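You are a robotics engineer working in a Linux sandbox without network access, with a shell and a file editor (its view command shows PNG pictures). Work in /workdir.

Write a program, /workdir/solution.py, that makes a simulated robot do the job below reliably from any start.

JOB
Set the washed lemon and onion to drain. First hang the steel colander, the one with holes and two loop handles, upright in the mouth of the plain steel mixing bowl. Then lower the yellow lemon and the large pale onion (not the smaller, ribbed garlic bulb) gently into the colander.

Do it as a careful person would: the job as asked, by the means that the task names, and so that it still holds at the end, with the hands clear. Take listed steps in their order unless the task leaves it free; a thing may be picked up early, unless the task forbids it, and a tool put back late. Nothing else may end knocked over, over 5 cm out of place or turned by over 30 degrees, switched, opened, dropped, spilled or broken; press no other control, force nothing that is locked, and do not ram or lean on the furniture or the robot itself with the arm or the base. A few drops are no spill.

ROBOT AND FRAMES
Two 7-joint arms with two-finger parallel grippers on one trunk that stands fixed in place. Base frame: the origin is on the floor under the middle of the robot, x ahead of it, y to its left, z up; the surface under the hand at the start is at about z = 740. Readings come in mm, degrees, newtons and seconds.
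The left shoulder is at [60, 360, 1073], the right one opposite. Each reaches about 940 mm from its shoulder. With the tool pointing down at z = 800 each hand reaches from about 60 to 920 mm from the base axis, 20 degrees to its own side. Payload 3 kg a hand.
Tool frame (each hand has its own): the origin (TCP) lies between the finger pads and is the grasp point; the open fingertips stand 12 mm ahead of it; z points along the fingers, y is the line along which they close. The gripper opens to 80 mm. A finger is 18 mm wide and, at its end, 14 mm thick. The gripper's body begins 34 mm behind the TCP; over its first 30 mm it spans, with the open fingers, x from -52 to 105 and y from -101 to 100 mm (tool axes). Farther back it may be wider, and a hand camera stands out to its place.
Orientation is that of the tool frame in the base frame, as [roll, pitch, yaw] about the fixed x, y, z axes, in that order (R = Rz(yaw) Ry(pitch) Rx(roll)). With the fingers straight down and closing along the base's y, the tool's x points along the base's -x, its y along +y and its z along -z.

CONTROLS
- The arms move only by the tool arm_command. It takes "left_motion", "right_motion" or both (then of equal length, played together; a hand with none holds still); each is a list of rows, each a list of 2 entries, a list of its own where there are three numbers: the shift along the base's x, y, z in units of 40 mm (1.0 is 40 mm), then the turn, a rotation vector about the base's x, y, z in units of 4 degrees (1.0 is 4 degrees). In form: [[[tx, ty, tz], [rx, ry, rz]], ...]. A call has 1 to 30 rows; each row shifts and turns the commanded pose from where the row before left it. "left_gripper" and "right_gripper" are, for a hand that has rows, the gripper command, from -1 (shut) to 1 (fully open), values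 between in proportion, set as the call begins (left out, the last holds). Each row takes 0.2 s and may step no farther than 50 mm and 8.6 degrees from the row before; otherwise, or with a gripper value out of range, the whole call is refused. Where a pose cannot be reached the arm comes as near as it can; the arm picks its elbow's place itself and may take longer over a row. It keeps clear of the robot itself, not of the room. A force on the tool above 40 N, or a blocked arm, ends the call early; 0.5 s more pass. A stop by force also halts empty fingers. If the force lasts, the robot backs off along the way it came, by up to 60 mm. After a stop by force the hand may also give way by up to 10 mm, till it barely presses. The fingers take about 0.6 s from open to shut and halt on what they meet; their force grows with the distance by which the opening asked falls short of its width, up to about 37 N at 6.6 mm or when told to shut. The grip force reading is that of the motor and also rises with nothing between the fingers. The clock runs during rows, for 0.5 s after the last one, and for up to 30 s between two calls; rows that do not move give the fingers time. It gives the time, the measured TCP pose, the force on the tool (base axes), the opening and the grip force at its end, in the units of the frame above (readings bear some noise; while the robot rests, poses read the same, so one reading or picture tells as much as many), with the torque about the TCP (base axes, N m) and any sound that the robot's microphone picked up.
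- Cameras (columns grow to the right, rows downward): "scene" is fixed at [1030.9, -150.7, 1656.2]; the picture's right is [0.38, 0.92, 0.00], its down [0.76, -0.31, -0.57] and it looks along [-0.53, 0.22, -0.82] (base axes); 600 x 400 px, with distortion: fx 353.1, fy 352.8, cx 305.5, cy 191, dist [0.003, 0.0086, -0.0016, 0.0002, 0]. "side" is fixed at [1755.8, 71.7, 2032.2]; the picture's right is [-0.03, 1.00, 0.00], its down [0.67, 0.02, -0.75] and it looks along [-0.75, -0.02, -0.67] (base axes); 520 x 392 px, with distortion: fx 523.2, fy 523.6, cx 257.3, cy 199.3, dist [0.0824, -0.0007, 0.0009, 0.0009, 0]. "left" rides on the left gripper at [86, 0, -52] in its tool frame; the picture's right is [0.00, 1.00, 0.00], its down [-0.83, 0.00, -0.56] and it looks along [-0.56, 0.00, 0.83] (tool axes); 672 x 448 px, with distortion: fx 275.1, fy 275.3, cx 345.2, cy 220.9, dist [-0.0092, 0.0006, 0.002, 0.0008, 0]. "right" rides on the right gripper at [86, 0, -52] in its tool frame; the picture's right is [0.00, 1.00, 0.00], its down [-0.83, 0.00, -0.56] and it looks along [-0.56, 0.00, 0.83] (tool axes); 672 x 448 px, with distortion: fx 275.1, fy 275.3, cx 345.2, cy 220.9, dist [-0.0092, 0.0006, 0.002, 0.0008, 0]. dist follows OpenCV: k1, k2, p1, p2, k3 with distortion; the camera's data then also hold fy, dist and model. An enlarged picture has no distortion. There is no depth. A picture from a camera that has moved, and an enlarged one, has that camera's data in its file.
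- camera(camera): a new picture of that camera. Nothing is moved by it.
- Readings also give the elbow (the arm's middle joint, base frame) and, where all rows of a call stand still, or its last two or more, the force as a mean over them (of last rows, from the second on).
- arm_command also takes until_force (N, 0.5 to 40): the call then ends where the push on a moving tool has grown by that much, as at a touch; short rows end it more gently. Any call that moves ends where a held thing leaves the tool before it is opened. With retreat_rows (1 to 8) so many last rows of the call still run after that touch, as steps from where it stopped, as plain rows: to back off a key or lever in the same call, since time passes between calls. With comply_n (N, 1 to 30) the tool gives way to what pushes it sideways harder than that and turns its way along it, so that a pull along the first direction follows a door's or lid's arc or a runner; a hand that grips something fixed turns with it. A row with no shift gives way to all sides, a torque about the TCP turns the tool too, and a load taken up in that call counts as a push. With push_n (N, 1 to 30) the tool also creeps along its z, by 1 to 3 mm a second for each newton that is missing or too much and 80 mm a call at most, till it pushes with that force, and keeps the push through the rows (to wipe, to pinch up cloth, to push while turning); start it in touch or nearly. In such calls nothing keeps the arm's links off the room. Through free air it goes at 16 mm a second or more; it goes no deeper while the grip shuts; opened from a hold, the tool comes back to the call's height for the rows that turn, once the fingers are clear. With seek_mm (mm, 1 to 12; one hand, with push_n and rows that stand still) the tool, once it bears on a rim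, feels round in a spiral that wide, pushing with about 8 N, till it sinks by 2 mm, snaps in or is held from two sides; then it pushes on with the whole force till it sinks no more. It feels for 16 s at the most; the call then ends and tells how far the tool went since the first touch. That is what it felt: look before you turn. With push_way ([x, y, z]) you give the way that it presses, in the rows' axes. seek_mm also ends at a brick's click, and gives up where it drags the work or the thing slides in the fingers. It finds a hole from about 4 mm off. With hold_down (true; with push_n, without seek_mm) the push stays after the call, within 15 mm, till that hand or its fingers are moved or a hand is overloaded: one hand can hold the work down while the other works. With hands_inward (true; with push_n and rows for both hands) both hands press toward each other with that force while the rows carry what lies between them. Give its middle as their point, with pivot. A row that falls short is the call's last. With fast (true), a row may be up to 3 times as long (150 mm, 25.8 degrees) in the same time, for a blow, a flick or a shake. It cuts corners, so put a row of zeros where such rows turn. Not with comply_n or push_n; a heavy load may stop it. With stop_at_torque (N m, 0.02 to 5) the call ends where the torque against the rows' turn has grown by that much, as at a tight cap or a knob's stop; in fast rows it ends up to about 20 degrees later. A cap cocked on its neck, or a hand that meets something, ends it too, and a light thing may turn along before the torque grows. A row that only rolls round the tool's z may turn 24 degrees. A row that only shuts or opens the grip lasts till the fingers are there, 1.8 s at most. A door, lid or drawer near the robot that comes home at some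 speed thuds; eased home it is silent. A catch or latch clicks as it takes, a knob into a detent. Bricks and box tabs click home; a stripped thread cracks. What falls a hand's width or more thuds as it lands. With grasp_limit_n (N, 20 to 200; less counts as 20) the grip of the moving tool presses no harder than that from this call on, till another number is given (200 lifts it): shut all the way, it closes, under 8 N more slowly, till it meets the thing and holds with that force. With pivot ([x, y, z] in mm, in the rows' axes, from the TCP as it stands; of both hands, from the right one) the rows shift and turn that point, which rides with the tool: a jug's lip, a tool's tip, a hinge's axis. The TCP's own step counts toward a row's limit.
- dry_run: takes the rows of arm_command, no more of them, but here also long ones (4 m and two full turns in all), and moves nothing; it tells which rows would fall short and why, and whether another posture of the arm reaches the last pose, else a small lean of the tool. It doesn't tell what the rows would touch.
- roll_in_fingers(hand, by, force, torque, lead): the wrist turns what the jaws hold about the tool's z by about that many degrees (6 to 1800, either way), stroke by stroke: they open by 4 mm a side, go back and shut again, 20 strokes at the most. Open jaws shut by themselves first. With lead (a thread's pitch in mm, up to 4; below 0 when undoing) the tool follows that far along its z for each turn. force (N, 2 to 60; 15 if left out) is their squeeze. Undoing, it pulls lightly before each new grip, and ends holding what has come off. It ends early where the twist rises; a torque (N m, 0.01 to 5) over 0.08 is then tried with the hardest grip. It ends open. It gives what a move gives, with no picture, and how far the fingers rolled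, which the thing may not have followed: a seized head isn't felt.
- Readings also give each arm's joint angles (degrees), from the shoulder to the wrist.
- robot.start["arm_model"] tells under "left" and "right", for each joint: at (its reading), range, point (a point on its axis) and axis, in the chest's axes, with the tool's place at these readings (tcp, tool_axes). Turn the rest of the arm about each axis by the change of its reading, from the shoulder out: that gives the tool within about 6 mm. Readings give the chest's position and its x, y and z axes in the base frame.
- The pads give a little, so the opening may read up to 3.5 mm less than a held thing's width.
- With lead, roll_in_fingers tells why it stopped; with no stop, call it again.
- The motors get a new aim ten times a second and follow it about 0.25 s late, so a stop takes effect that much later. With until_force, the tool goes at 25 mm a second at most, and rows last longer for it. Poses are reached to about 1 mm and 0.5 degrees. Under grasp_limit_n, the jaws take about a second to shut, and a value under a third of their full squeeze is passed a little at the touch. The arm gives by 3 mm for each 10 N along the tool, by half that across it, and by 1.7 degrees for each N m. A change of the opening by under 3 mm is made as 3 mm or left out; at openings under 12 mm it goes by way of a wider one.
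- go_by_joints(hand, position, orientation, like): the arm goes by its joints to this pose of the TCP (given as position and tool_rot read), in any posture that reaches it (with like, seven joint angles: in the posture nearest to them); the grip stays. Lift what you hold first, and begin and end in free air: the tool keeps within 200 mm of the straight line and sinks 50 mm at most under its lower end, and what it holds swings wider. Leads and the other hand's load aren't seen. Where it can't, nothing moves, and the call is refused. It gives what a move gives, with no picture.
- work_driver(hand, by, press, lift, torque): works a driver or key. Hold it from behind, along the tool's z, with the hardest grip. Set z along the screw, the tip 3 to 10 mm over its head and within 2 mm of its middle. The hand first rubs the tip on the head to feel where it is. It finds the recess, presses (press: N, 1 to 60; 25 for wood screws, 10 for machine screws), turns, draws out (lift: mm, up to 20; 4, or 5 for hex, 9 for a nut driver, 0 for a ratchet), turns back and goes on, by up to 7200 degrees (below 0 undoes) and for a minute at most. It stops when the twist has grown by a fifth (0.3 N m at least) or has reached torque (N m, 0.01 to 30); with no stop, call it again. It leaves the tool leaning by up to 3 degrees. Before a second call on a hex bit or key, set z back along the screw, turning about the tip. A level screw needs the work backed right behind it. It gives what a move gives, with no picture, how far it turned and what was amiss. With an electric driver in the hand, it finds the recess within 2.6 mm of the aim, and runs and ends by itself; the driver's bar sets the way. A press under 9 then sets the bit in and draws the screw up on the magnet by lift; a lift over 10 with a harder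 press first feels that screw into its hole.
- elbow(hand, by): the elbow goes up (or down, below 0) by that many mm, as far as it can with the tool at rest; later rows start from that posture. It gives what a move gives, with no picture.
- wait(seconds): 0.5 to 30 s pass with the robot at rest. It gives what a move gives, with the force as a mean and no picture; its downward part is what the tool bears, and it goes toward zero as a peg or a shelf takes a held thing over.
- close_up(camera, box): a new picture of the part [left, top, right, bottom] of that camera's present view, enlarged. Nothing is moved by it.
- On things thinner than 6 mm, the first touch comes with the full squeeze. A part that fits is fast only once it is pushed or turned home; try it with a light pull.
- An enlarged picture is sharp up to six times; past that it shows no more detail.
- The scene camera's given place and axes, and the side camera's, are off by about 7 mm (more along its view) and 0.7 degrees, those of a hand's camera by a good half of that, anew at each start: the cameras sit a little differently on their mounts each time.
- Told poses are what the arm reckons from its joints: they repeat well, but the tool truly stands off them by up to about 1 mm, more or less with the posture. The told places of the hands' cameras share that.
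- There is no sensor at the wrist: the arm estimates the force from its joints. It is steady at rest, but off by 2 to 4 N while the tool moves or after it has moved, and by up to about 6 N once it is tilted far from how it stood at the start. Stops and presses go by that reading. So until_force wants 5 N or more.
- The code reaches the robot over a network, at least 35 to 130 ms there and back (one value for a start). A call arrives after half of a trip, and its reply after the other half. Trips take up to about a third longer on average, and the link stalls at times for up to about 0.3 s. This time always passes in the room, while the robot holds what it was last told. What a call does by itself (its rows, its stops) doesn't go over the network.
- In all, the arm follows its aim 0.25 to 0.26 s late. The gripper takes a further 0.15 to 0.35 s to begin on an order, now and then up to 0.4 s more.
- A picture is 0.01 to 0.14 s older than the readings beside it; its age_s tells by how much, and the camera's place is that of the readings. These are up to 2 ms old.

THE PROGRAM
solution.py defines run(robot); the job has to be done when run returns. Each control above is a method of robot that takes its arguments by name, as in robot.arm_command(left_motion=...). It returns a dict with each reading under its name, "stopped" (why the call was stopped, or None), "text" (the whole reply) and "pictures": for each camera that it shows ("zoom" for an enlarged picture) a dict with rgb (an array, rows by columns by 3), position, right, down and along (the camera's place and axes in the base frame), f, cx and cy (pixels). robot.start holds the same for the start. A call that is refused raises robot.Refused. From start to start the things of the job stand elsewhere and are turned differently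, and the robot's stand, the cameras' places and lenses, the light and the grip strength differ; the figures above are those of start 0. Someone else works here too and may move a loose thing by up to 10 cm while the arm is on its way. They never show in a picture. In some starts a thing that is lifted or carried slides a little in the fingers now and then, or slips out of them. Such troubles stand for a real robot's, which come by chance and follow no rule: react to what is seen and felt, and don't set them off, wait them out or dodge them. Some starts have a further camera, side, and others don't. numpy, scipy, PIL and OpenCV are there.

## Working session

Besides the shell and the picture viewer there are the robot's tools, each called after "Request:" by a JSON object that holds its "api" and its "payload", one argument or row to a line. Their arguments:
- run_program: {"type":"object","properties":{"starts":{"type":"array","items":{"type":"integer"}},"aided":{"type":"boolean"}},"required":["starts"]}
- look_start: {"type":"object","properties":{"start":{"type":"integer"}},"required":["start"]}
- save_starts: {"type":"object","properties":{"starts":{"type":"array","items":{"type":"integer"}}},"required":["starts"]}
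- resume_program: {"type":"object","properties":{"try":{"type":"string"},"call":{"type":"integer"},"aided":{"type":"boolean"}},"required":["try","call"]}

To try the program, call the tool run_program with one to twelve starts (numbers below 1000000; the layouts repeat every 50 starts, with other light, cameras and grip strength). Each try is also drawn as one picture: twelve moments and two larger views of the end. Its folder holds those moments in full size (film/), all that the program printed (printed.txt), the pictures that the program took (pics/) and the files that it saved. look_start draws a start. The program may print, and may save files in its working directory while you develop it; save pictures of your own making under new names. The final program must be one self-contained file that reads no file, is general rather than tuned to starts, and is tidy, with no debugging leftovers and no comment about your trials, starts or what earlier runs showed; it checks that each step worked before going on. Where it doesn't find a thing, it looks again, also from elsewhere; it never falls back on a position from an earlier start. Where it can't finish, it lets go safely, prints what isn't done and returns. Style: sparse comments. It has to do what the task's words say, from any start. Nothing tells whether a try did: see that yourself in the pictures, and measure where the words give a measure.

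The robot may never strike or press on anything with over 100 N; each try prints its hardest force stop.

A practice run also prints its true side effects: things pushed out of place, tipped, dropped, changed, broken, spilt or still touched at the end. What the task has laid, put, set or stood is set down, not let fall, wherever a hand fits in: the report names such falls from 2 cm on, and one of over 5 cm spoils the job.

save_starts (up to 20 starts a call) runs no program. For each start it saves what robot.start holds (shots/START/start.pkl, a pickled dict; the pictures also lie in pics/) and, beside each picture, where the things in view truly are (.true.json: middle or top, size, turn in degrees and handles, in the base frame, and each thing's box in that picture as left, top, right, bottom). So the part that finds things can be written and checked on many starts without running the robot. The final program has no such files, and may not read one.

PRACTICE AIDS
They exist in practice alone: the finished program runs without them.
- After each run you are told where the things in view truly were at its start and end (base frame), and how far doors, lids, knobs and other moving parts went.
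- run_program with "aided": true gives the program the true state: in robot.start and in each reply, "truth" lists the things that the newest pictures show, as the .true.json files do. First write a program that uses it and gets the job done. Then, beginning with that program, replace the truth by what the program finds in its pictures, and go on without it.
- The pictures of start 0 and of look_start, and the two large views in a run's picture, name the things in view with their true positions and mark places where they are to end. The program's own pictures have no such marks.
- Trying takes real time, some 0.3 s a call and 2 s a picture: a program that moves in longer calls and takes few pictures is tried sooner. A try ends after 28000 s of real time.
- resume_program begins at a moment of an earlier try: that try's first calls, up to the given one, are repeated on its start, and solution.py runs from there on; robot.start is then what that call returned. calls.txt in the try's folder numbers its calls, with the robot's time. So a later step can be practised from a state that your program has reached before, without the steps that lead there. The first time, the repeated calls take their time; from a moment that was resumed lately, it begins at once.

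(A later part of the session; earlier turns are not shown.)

View /workdir/start0/pics/000_scene.png

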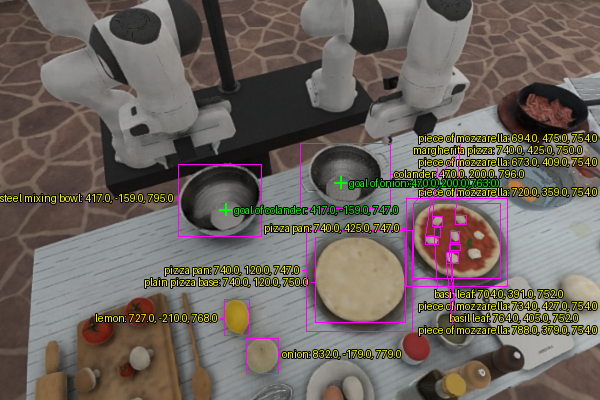

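```bash
cd /workdir && cat dev/tab.py dev/mont.py dev/t_fruit.py; ls runs runs/010_start2 runs/010_start2/pics | head -80; cat runs/010_start2/dev.txt; python3 dev/tab.py | head -60
```

```text
import json,glob,pickle,os,sys
for s in sorted(int(x) for x in os.listdir('shots')):
    T={}
    for f in glob.glob(f'shots/{s}/pics/*.true.json'):
        for t in json.load(open(f))['things']: T[t['name']]=t
    d=pickle.load(open(f'shots/{s}/start.pkl','rb'))
    print(s, list(d['pictures']), d['left_position'],d['right_position'],d['chest position'], 'scene',d['pictures']['scene']['position'],d['pictures']['scene']['f'],d['pictures']['scene']['rgb'].shape,d['pictures']['left']['f'],d['pictures']['left']['rgb'].shape)
    for n in ['colander','steel mixing bowl','lemon','onion']:
        t=T.get(n)
        print('    ',n, t and (t['centre'],t['size'],t['yaw'],t['foot_top_z']))
    print('    others', sorted(set(T)-{'colander','steel mixing bowl','lemon','onion','mixing bowl','piece of mozzarella','basil leaf'}))
import sys,cv2,numpy as np
out=sys.argv[1]; nc=int(sys.argv[2]); w=int(sys.argv[3]); fs=sys.argv[4:]
ims=[]
for f in fs:
    im=cv2.imread(f); h=int(w*2/3)
    s=min(w/im.shape[1],h/im.shape[0]); im=cv2.resize(im,None,fx=s,fy=s,interpolation=cv2.INTER_AREA if s<1 else cv2.INTER_CUBIC)
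    c=np.zeros((h,w,3),np.uint8); c[:min(h,im.shape[0]),:min(w,im.shape[1])]=im[:h,:w]
    cv2.putText(c,'/'.join(f.split('/')[-2:])[-40:],(5,15),0,0.45,(0,255,255),1); ims.append(c)
while len(ims)%nc: ims.append(np.zeros_like(ims[0]))
cv2.imwrite(out,np.vstack([np.hstack(ims[i:i+nc]) for i in range(0,len(ims),nc)]))
import sys; sys.path.insert(0,'dev')
from data import *
m=lib()
ims=[];lab=[]
INS=np.array([30,30,4,.5,15,60])
for name,L in list(logs('runs/0[01][09]*/log.pkl')):
    if '13' in name[4:]: continue
    H,V=views(m,L,None,name)
    D={(v.tag,v.cam[0]):v for v in V}
    for kind in('lemon','onion'):
        out=[]
        for tag in('survey','survey2',kind+'app120',kind+'app55',kind+'app0',kind+'shut',kind+'up',kind+'over',kind+'touch','lemonin' if kind=='lemon' else 'x','onionin'):
            v=D.get((tag,'r'))
            if v is None: continue
            t=true(m,v,kind); t0=time.process_time()
            if tag[5:] in('shut','up','over','touch'):
                if tag[5:]=='shut': held=t.carried(v.pose,m.ORIGIN)
                g=held.carried(m.ORIGIN,v.pose); g.centre=t.centre+[3,-3,2]; f=m.fit([v],g,m.GRIPPED,v.pose); e=(f.centre-t.centre)@v.pose[1]
            elif tag[-2:]=='in':
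                f=m.spot_fruit(v,m.Thing(kind,true(m,v,'colander').centre-[0,0,60]),70,INS); e=(f.centre-t.centre)
            elif tag[5:]=='app0':
                f=m.fit([v],m.replace(t,centre=t.centre+[2,-2,0]),m.LYING); e=(f.centre-t.centre)[:2]
            else:
                f=m.spot_fruit(v,m.standing(kind,(650,-200) if 'sur' in tag else t.centre+30),450 if 'sur' in tag else 130,m.LYING); e=(f.centre-t.centre)[:2]
            a=m.wrap(m.bearing(f.frame[:,0])-m.bearing(t.frame[:,0]),180) if kind=='lemon' and tag[5:] not in('up','over','touch') else 0
            out.append(f"{tag[-4:]}{np.round(e).astype(int)}{a:.0f} {f.score:.2f}".replace('[ ','[').replace('  ',' '))
            if name[4:] in sys.argv[1:] and tag[5:] in('app55','app0','over','touch','in'):
                im=v.rgb.copy()
                for p in m.find_edges(v,f,5)[1]: cv2.circle(im,tuple(np.round(p).astype(int)),1,(0,0,255),-1)
                ims.append(draw(v,horizon(m,v,f),im)); lab.append(name+tag)
        print(name[9:],kind[0],'|'.join(out))
save('a',ims[:12],3,lab)
runs:
003_start0
004_start0
005_start0
006_start0
007_start8
008_start1
009_start1
010_start10
010_start13
010_start15
010_start2
010_start21
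010_start22
010_start26
010_start4
010_start6
010_start8

runs/010_start2:
calls.txt
dev.txt
film
film.png
log.pkl
pics
printed.txt
solution.py

runs/010_start2/pics:
000_left.json
000_left.png
000_right.json
000_right.png
000_scene.json
000_scene.png
000_side.json
000_side.png
002_left.json
002_left.png
004_right.json
004_right.png
007_right.json
007_right.png
009_right.json
009_right.png
013_left.json
013_left.png
015_left.json
015_left.png
017_left.json
017_left.png
020_left.json
020_left.png
022_left.json
022_left.png
024_left.json
024_left.png
025_right.json
025_right.png
029_right.json
029_right.png
030_left.json
030_left.png
033_right.json
033_right.png
036_right.json
036_right.png
038_right.json
038_right.png
042_left.json
042_left.png
043_right.json
043_right.png
045_left.json
045_left.png
048_right.json
048_right.png
053_right.json
053_right.png
survey left 1.8 [ 550.9  229.6 1173.6] open 80.1 F [0.1, -0.3, 1.8] []
survey right 3.6 [ 550.5 -220.2 1174.3] open 80.1 F [-0.4, -2.0, 0.1] []
survey2 right 5.6 [ 705.8 -189.6 1124.2] open 80.1 F [-0.7, -0.5, 0.2] []
watch right 10.1 [ 512.2 -540.6 1202.3] open 80.1 F [-2.2, -0.7, 0.1] []
colapp130 left 14.8 [344.4 199.7 967.2] open 35.9 F [0.0, 0.0, 1.0] [('col', [470.0, 200.0, 796.0], 90.0, 0)]
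colapp36 left 16.4 [363.6 199.8 874.7] open 35.9 F [-0.1, -0.8, 1.0] [('col', [470.0, 200.0, 796.0], 90.0, 0)]
colapp0 left 18.6 [371.8 200.1 840.1] open 35.9 F [0.7, -0.9, 1.3] [('col', [470.0, 200.0, 796.0], 90.0, 0)]
pinched left 20.9 [371.6 200.  840.1] open 2.6 F [-0.4, -0.5, 4.7] [('col', [469.0, 200.0, 796.0], 90.0, 0)]
collift left 22.7 [371.  199.7 864.3] open 2.6 F [-1.5, -0.6, -2.0] [('col', [468.0, 200.0, 820.0], 90.0, 0)]
colup left 24.9 [370.6 199.8 974.5] open 2.6 F [0.0, -0.7, -3.0] [('col', [468.0, 200.0, 931.0], 90.0, 0)]
watchup right 24.9 [ 512.2 -540.6 1202.3] open 80.1 F [-1.8, -0.5, 0.8] [('ste', [457.0, -225.0, 795.0], -174.0, 0)]
watchover right 29.5 [ 512.2 -540.6 1202.3] open 80.1 F [-1.8, -1.4, 0.6] [('col', [456.0, -225.0, 930.0], 79.0, 0), ('ste', [457.0, -225.0, 795.0], -174.0, 0)]
over left 29.5 [ 360.4 -206.1  974.4] open 2.6 F [0.6, -0.8, -3.4] []
watchlow right 32.5 [ 512.2 -540.6 1202.3] open 80.1 F [-1.7, -1.5, 0.7] [('col', [456.0, -224.0, 848.0], 79.0, 0), ('ste', [457.0, -225.0, 795.0], -174.0, 0)]
  STOP 36.6 left [359.9, -206.2, 865.1] stopped in row 17 (left hand): the force on the tool changed by as much as was asked; the commanded pose now lies on the row's line, as far along as t
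watchtouch right 36.6 [ 512.2 -540.6 1202.3] open 80.1 F [-1.7, -1.5, 0.6] [('col', [456.0, -225.0, 821.0], 79.0, 0), ('ste', [457.0, -225.0, 795.0], -174.0, 0)]
   touch at 18.600000000000023
watchopen right 38.8 [ 512.2 -540.6 1202.3] open 80.1 F [-1.3, -1.7, 0.6] [('col', [457.0, -224.0, 808.0], 80.0, 4), ('ste', [456.0, -225.0, 795.0], -174.0, 0)]
hung left 42.6 [ 350.1 -204.5 1000. ] open 25.7 F [-1.2, -0.6, -0.3] [('col', [457.0, -225.0, 808.0], 80.0, 4), ('ste', [457.0, -225.0, 795.0], -174.0, 0)]
hung right 42.6 [ 512.2 -540.6 1202.3] open 80.1 F [-1.7, -1.6, 0.0] []
hungwatch left 46.3 [ 512.9   90.7 1186.9] open 80.1 F [-0.6, -1.1, 0.8] []
hungtop right 50.7 [ 416.3 -225.2 1118.7] open 80.1 F [-0.1, -0.4, 0.1] []
plans 309 0.3867416079999999
   grasp (np.float64(10.0), array([ 0., -0.,  0.]), np.float64(43.78794642030553)) 74.2 dir -171.0 stretch 638.752808242339
lemonapp120 right 55.9 [ 770.9 -251.6  889.2] open 74.1 F [-1.3, -1.2, 0.2] [('lem', [771.0, -250.0, 768.0], -171.0, 0)]
lemonapp55 right 57.4 [ 770.9 -251.1  824.4] open 74.1 F [0.1, 0.5, 1.3] [('lem', [771.0, -250.0, 768.0], -171.0, 0)]
lemonapp0 right 60.2 [ 770.8 -251.2  769. ] open 74.1 F [-0.2, -0.6, -0.1] [('lem', [771.0, -250.0, 768.0], -171.0, 0)]
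   depth [-0.4  1.1  1. ]
lemonshut right 62.2 [ 770.7 -251.3  769.1] open 48.9 F [-0.4, -0.5, 0.2] [('lem', [771.0, -252.0, 768.0], -171.0, 0)]
lemonup right 66.4 [ 771.3 -250.9  930.6] open 48.9 F [-1.5, -0.7, -0.9] [('lem', [772.0, -251.0, 930.0], -171.0, 0)]
lemonwatch left 66.4 [ 512.9   90.7 1186.9] open 80.1 F [-0.6, -0.3, 1.3] [('col', [457.0, -225.0, 808.0], 80.0, 4)]
lemonwatchover left 70.9 [ 512.9   90.7 1186.9] open 80.1 F [0.3, 0.1, 1.5] [('col', [457.0, -225.0, 808.0], 80.0, 4), ('lem', [457.0, -260.0, 935.0], -165.0, 19)]
lemonover right 70.9 [ 456.4 -259.6  935. ] open 48.6 F [0.4, -0.4, -0.9] []
lemontouch right 79.0 [ 456.6 -259.3  804.8] open 48.6 F [0.5, 0.5, 0.3] [('lem', [457.0, -260.0, 804.0], -165.0, 19), ('col', [457.0, -225.0, 808.0], 79.0, 2), ('ste', [457.0, -225.0, 795.0], -174.0, 0)]
   touch at -9.339141598070796
lemonopen right 80.8 [ 456.6 -259.3  804.8] open 57.7 F [0.5, 0.6, 0.8] [('lem', [453.0, -260.0, 800.0], -167.0, 19), ('col', [457.0, -225.0, 808.0], 79.0, 2)]
lemonleft right 84.6 [ 457.5 -251.1  950.9] open 57.7 F [0.1, -0.2, 0.2] [('lem', [449.0, -255.0, 799.0], -167.0, 28), ('col', [457.0, -225.0, 808.0], 79.0, 2)]
lemonin right 86.6 [ 434.4 -226.2 1087.8] open 79.8 F [0.0, 0.2, -0.4] [('lem', [449.0, -255.0, 799.0], -167.0, 28), ('oni', [644.0, -218.0, 779.0], 63.0, 0), ('col', [457.0, -225.0, 808.0], 79.0, 2), ('ste', [457.0, -225.0, 795.0], -174.0, 0)]
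lemonin left 86.6 [ 512.9   90.7 1186.9] open 80.1 F [0.0, 0.5, 1.6] []
plans 455 1.0405423700000003
   grasp (np.float64(59.99999999999999), array([-32.9,  19. ,   0. ]), np.float64(1.1713131813238817)) 80 dir 63.0 stretch 626.9088523353684
onionapp120 right 92.8 [ 682.  -153.4  872.1] open 79.8 F [0.9, -0.7, 0.0] [('oni', [644.0, -218.0, 779.0], 63.0, 0)]
onionapp55 right 94.2 [ 661.7 -187.9  820.4] open 79.8 F [1.1, 0.1, 0.2] [('oni', [644.0, -218.0, 779.0], 63.0, 0)]
onionapp0 right 97.0 [ 646.1 -218.1  778. ] open 79.8 F [1.7, -0.1, -0.1] [('oni', [644.0, -218.0, 779.0], 63.0, 0)]
   depth [-1.7  1.9  3.7]
onionshut right 99.1 [ 645.8 -217.9  778.1] open 72.8 F [1.3, -0.4, -0.1] [('oni', [645.0, -219.0, 779.0], 63.0, 0)]
onionup right 103.3 [ 658.5 -196.4  931.9] open 72.8 F [1.6, -0.2, -1.5] [('oni', [658.0, -197.0, 932.0], 63.0, 0)]
onionwatch left 103.3 [ 512.9   90.7 1186.9] open 80.1 F [0.5, 0.0, 0.6] [('col', [457.0, -225.0, 808.0], 79.0, 2)]
onionwatchover left 106.8 [ 512.9   90.7 1186.9] open 80.1 F [0.5, -1.3, 0.5] [('col', [457.0, -225.0, 808.0], 79.0, 2), ('oni', [471.0, -181.0, 937.0], 79.0, 38)]
onionover right 106.8 [ 470.7 -179.7  936.6] open 72.8 F [0.2, -0.7, -0.8] []
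  STOP 114.7 right [470.5, -179.1, 830.1] stopped in row 25 (right hand): the force on the tool changed by as much as was asked; the commanded pose now lies on the row's line, as far along as 
oniontouch right 114.7 [ 470.5 -179.1  830.1] open 72.8 F [-0.5, 0.0, 0.9] [('oni', [470.0, -180.0, 830.0], 79.0, 38), ('col', [457.0, -225.0, 808.0], 79.0, 0), ('ste', [457.0, -225.0, 795.0], -174.0, 0)]
   touch at -4.2607371540771055
onionopen right 116.7 [ 470.6 -179.1  830.2] open 80.1 F [0.4, 0.2, 0.8] [('oni', [472.0, -207.0, 810.0], 65.0, 72), ('col', [457.0, -225.0, 808.0], 79.0, 0)]
onionleft right 120.3 [ 470.5 -179.9  950.1] open 80.1 F [-0.6, 0.4, 0.5] [('oni', [473.0, -207.0, 810.0], 61.0, 72), ('col', [457.0, -225.0, 808.0], 79.0, 0)]
onionin right 123.6 [ 435.2 -226.  1087.6] open 80.1 F [-1.2, -0.5, 0.0] [('lem', [450.0, -258.0, 799.0], -179.0, 26), ('oni', [473.0, -207.0, 810.0], 61.0, 72), ('col', [457.0, -225.0, 808.0], 79.0, 0), ('ste', [457.0, -225.0, 795.0], -174.0, 0)]
onionin left 123.6 [ 512.9   90.7 1186.9] open 80.1 F [-0.1, -0.7, 1.0] []
0 ['scene', 'right', 'left', 'side'] [597.3, 259.6, 1102.0] [485.2, -185.3, 1103.0] [-0.0, -0.0, 1073.0] scene [1030.9 -150.7 1656.2] 353.1 (400, 600, 3) 275.1 (448, 672, 3)
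     colander ([470.0, 200.0, 796.0], [270.0, 213.0, 113.0], 90.0, [740.0, 852.0])
     steel mixing bowl ([417.0, -159.0, 795.0], [229.0, 225.0, 110.0], 7.0, [740.0, 850.0])
     lemon ([727.0, -210.0, 768.0], [84.0, 58.0, 57.0], 179.0, [740.0, 797.0])
     onion ([832.0, -179.0, 779.0], [74.0, 74.0, 78.0], -157.0, [740.0, 818.0])
    others ['margherita pizza', 'pizza pan', 'plain pizza base']
1 ['scene', 'right', 'left', 'side'] [581.9, 258.2, 1128.1] [637.1, -252.3, 1091.4] [-0.0, 0.1, 1072.8] scene [1193.3 -213.8 1454.4] 414.3 (400, 600, 3) 275.1 (448, 672, 3)
     colander ([570.0, 200.0, 796.0], [270.0, 213.0, 113.0], 90.0, [740.0, 852.0])
     steel mixing bowl ([522.0, -141.0, 795.0], [229.0, 225.0, 110.0], 0.0, [740.0, 850.0])
     lemon ([830.0, -80.0, 768.0], [84.0, 58.0, 57.0], -3.0, [740.0, 797.0])
     onion ([803.0, -180.0, 779.0], [74.0, 74.0, 78.0], 126.0, [740.0, 818.0])
    others ['cherry tomato', 'mushroom', 'tomato', 'wooden spoon']
2 ['scene', 'right', 'left', 'side'] [585.1, 251.9, 1132.9] [601.6, -334.3, 1145.8] [0.1, 0.1, 1073.0] scene [1119.9 -167.2 1534.3] 384.8 (400, 600, 3) 275.1 (448, 672, 3)
     colander ([470.0, 200.0, 796.0], [270.0, 213.0, 113.0], 90.0, [740.0, 852.0])
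     steel mixing bowl ([457.0, -225.0, 795.0], [229.0, 225.0, 110.0], -174.0, [740.0, 850.0])
     lemon ([771.0, -250.0, 768.0], [84.0, 58.0, 57.0], -171.0, [740.0, 797.0])
     onion ([644.0, -218.0, 779.0], [74.0, 74.0, 78.0], 63.0, [740.0, 818.0])
    others ['cherry tomato', 'mushroom', 'pizza pan', 'plain pizza base', 'tomato', 'wooden board', 'wooden spoon']
3 ['scene', 'right', 'left', 'side'] [484.9, 286.3, 1105.8] [531.3, -165.7, 1064.1] [-0.1, 0.1, 1073.0] scene [1183.2  -51.3 1455.5] 414.4 (400, 600, 3) 275.1 (448, 672, 3)
     colander ([419.0, 234.0, 796.0], [270.0, 213.0, 113.0], -95.0, [740.0, 852.0])
     steel mixing bowl ([455.0, -106.0, 795.0], [229.0, 225.0, 110.0], -84.0, [740.0, 850.0])
     lemon ([658.0, -108.0, 768.0], [84.0, 58.0, 57.0], -92.0, [740.0, 797.0])
     onion ([761.0, -212.0, 779.0], [74.0, 74.0, 78.0], 98.0, [740.0, 818.0])
    others ['mushroom', 'tomato', 'wooden spoon']
4 ['scene', 'right', 'left', 'side'] [638.9, 241.5, 1140.1] [600.6, -260.5, 1071.0] [-0.0, -0.1, 1073.1] scene [ 256.2  712.3 1421.6] 500.5 (400, 600, 3) 275.1 (448, 672, 3)
     colander ([520.0, 200.0, 796.0], [270.0, 213.0, 113.0], 90.0, [740.0, 852.0])
     steel mixing bowl ([504.0, -224.0, 795.0], [229.0, 225.0, 110.0], -99.0, [740.0, 850.0])
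     lemon ([860.0, -184.0, 768.0], [84.0, 58.0, 57.0], 62.0, [740.0, 797.0])
     onion ([711.0, -179.0, 779.0], [74.0, 74.0, 78.0], -111.0, [740.0, 818.0])
    others ['cherry tomato', 'mushroom', 'pizza pan', 'plain pizza base', 'tomato', 'wooden board', 'wooden spoon']
5 ['scene', 'right', 'left', 'side'] [559.1, 264.9, 1092.5] [549.6, -171.5, 1173.0] [-0.0, -0.0, 1073.1] scene [1214.3  -56.8 1482.7] 389.7 (400, 600, 3) 275.1 (448, 672, 3)
     colander ([397.0, 173.0, 796.0], [270.0, 213.0, 113.0], 91.0, [740.0, 852.0])
     steel mixing bowl ([422.0, -157.0, 795.0], [229.0, 225.0, 110.0], 17.0, [740.0, 850.0])
     lemon ([733.0, -218.0, 768.0], [84.0, 58.0, 57.0], 62.0, [740.0, 797.0])
     onion ([836.0, -101.0, 779.0], [74.0, 74.0, 78.0], 173.0, [740.0, 818.0])
    others ['margherita pizza', 'pizza pan', 'plain pizza base']
6 ['scene', 'right', 'left', 'side'] [576.6, 177.0, 1082.5] [616.9, -311.0, 1082.7] [0.1, -0.0, 1073.2] scene [1094.4 -307.8 1552.1] 405.3 (400, 600, 3) 275.1 (448, 672, 3)
     colander ([509.0, 163.0, 796.0], [270.0, 213.0, 113.0], 84.0, [740.0, 852.0])
     steel mixing bowl ([590.0, -120.0, 795.0], [229.0, 225.0, 110.0], 0.0, [740.0, 850.0])
     lemon ([797.0, -143.0, 768.0], [84.0, 58.0, 57.0], -136.0, [740.0, 797.0])
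     onion ([632.0, -333.0, 779.0], [74.0, 74.0, 78.0], 174.0, [740.0, 818.0])
    others ['cherry tomato', 'mushroom', 'pizza pan', 'plain pizza base', 'tomato', 'wooden board', 'wooden spoon']
7 ['scene', 'right', 'left', 'side'] [581.9, 250.0, 1086.9] [533.0, -163.7, 1133.9] [-0.0, -0.0, 1073.0] scene [ 365.2 -660.4 1391.7] 458.1 (400, 600, 3) 275.1 (448, 672, 3)
     colander ([470.0, 200.0, 796.0], [270.0, 213.0, 113.0], 90.0, [740.0, 852.0])
     steel mixing bowl ([462.0, -171.0, 795.0], [229.0, 225.0, 110.0], 180.0, [740.0, 850.0])
     lemon ([763.0, -116.0, 768.0], [84.0, 58.0, 57.0], -104.0, [740.0, 797.0])
     onion ([674.0, -142.0, 779.0], [74.0, 74.0, 78.0], -179.0, [740.0, 818.0])
    others ['margherita pizza', 'pizza pan', 'plain pizza base']
8 ['scene', 'right', 'left', 'side'] [614.9, 203.7, 1088.2] [626.8, -273.0, 1124.0] [-0.1, 0.1, 1073.1] scene [ 342.9 -765.3 1432. ] 425.8 (400, 600, 3) 275.1 (448, 672, 3)
     colander ([570.0, 150.0, 796.0], [270.0, 213.0, 113.0], 90.0, [740.0, 852.0])
     steel mixing bowl ([528.0, -342.0, 795.0], [229.0, 225.0, 110.0], 80.0, [740.0, 850.0])
     lemon ([930.0, -224.0, 768.0], [84.0, 58.0, 57.0], -180.0, [740.0, 797.0])
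     onion ([759.0, -289.0, 779.0], [74.0, 74.0, 78.0], -150.0, [740.0, 818.0])
    others ['margherita pizza', 'pizza pan', 'plain pizza base', 'tomato']
9 ['scene', 'right', 'left', 'side'] [526.1, 233.3, 1100.3] [508.3, -95.2, 1106.1] [0.2, -0.0, 1073.2] scene [ 965.9  660.9 1502.3] 554.0 (400, 600, 3) 275.1 (448, 672, 3)
     colander ([520.0, 250.0, 796.0], [270.0, 213.0, 113.0], 90.0, [740.0, 852.0])
     steel mixing bowl ([493.0, -88.0, 795.0], [229.0, 225.0, 110.0], -16.0, [740.0, 850.0])
     lemon ([873.0, -84.0, 768.0], [84.0, 58.0, 57.0], -30.0, [740.0, 797.0])
     onion ([723.0, -152.0, 779.0], [74.0, 74.0, 78.0], -82.0, [740.0, 818.0])
    others ['pizza pan', 'plain pizza base']Traceback (most recent call last):
  File "/workdir/dev/tab.py", line 10, in <module>
    print('    ',n, t and (t['centre'],t['size'],t['yaw'],t['foot_top_z']))
    ~~~~~^^^^^^^^^^^^^^^^^^^^^^^^^^^^^^^^^^^^^^^^^^^^^^^^^^^^^^^^^^^^^^^^^^
BrokenPipeError: [Errno 32] Broken pipe
```

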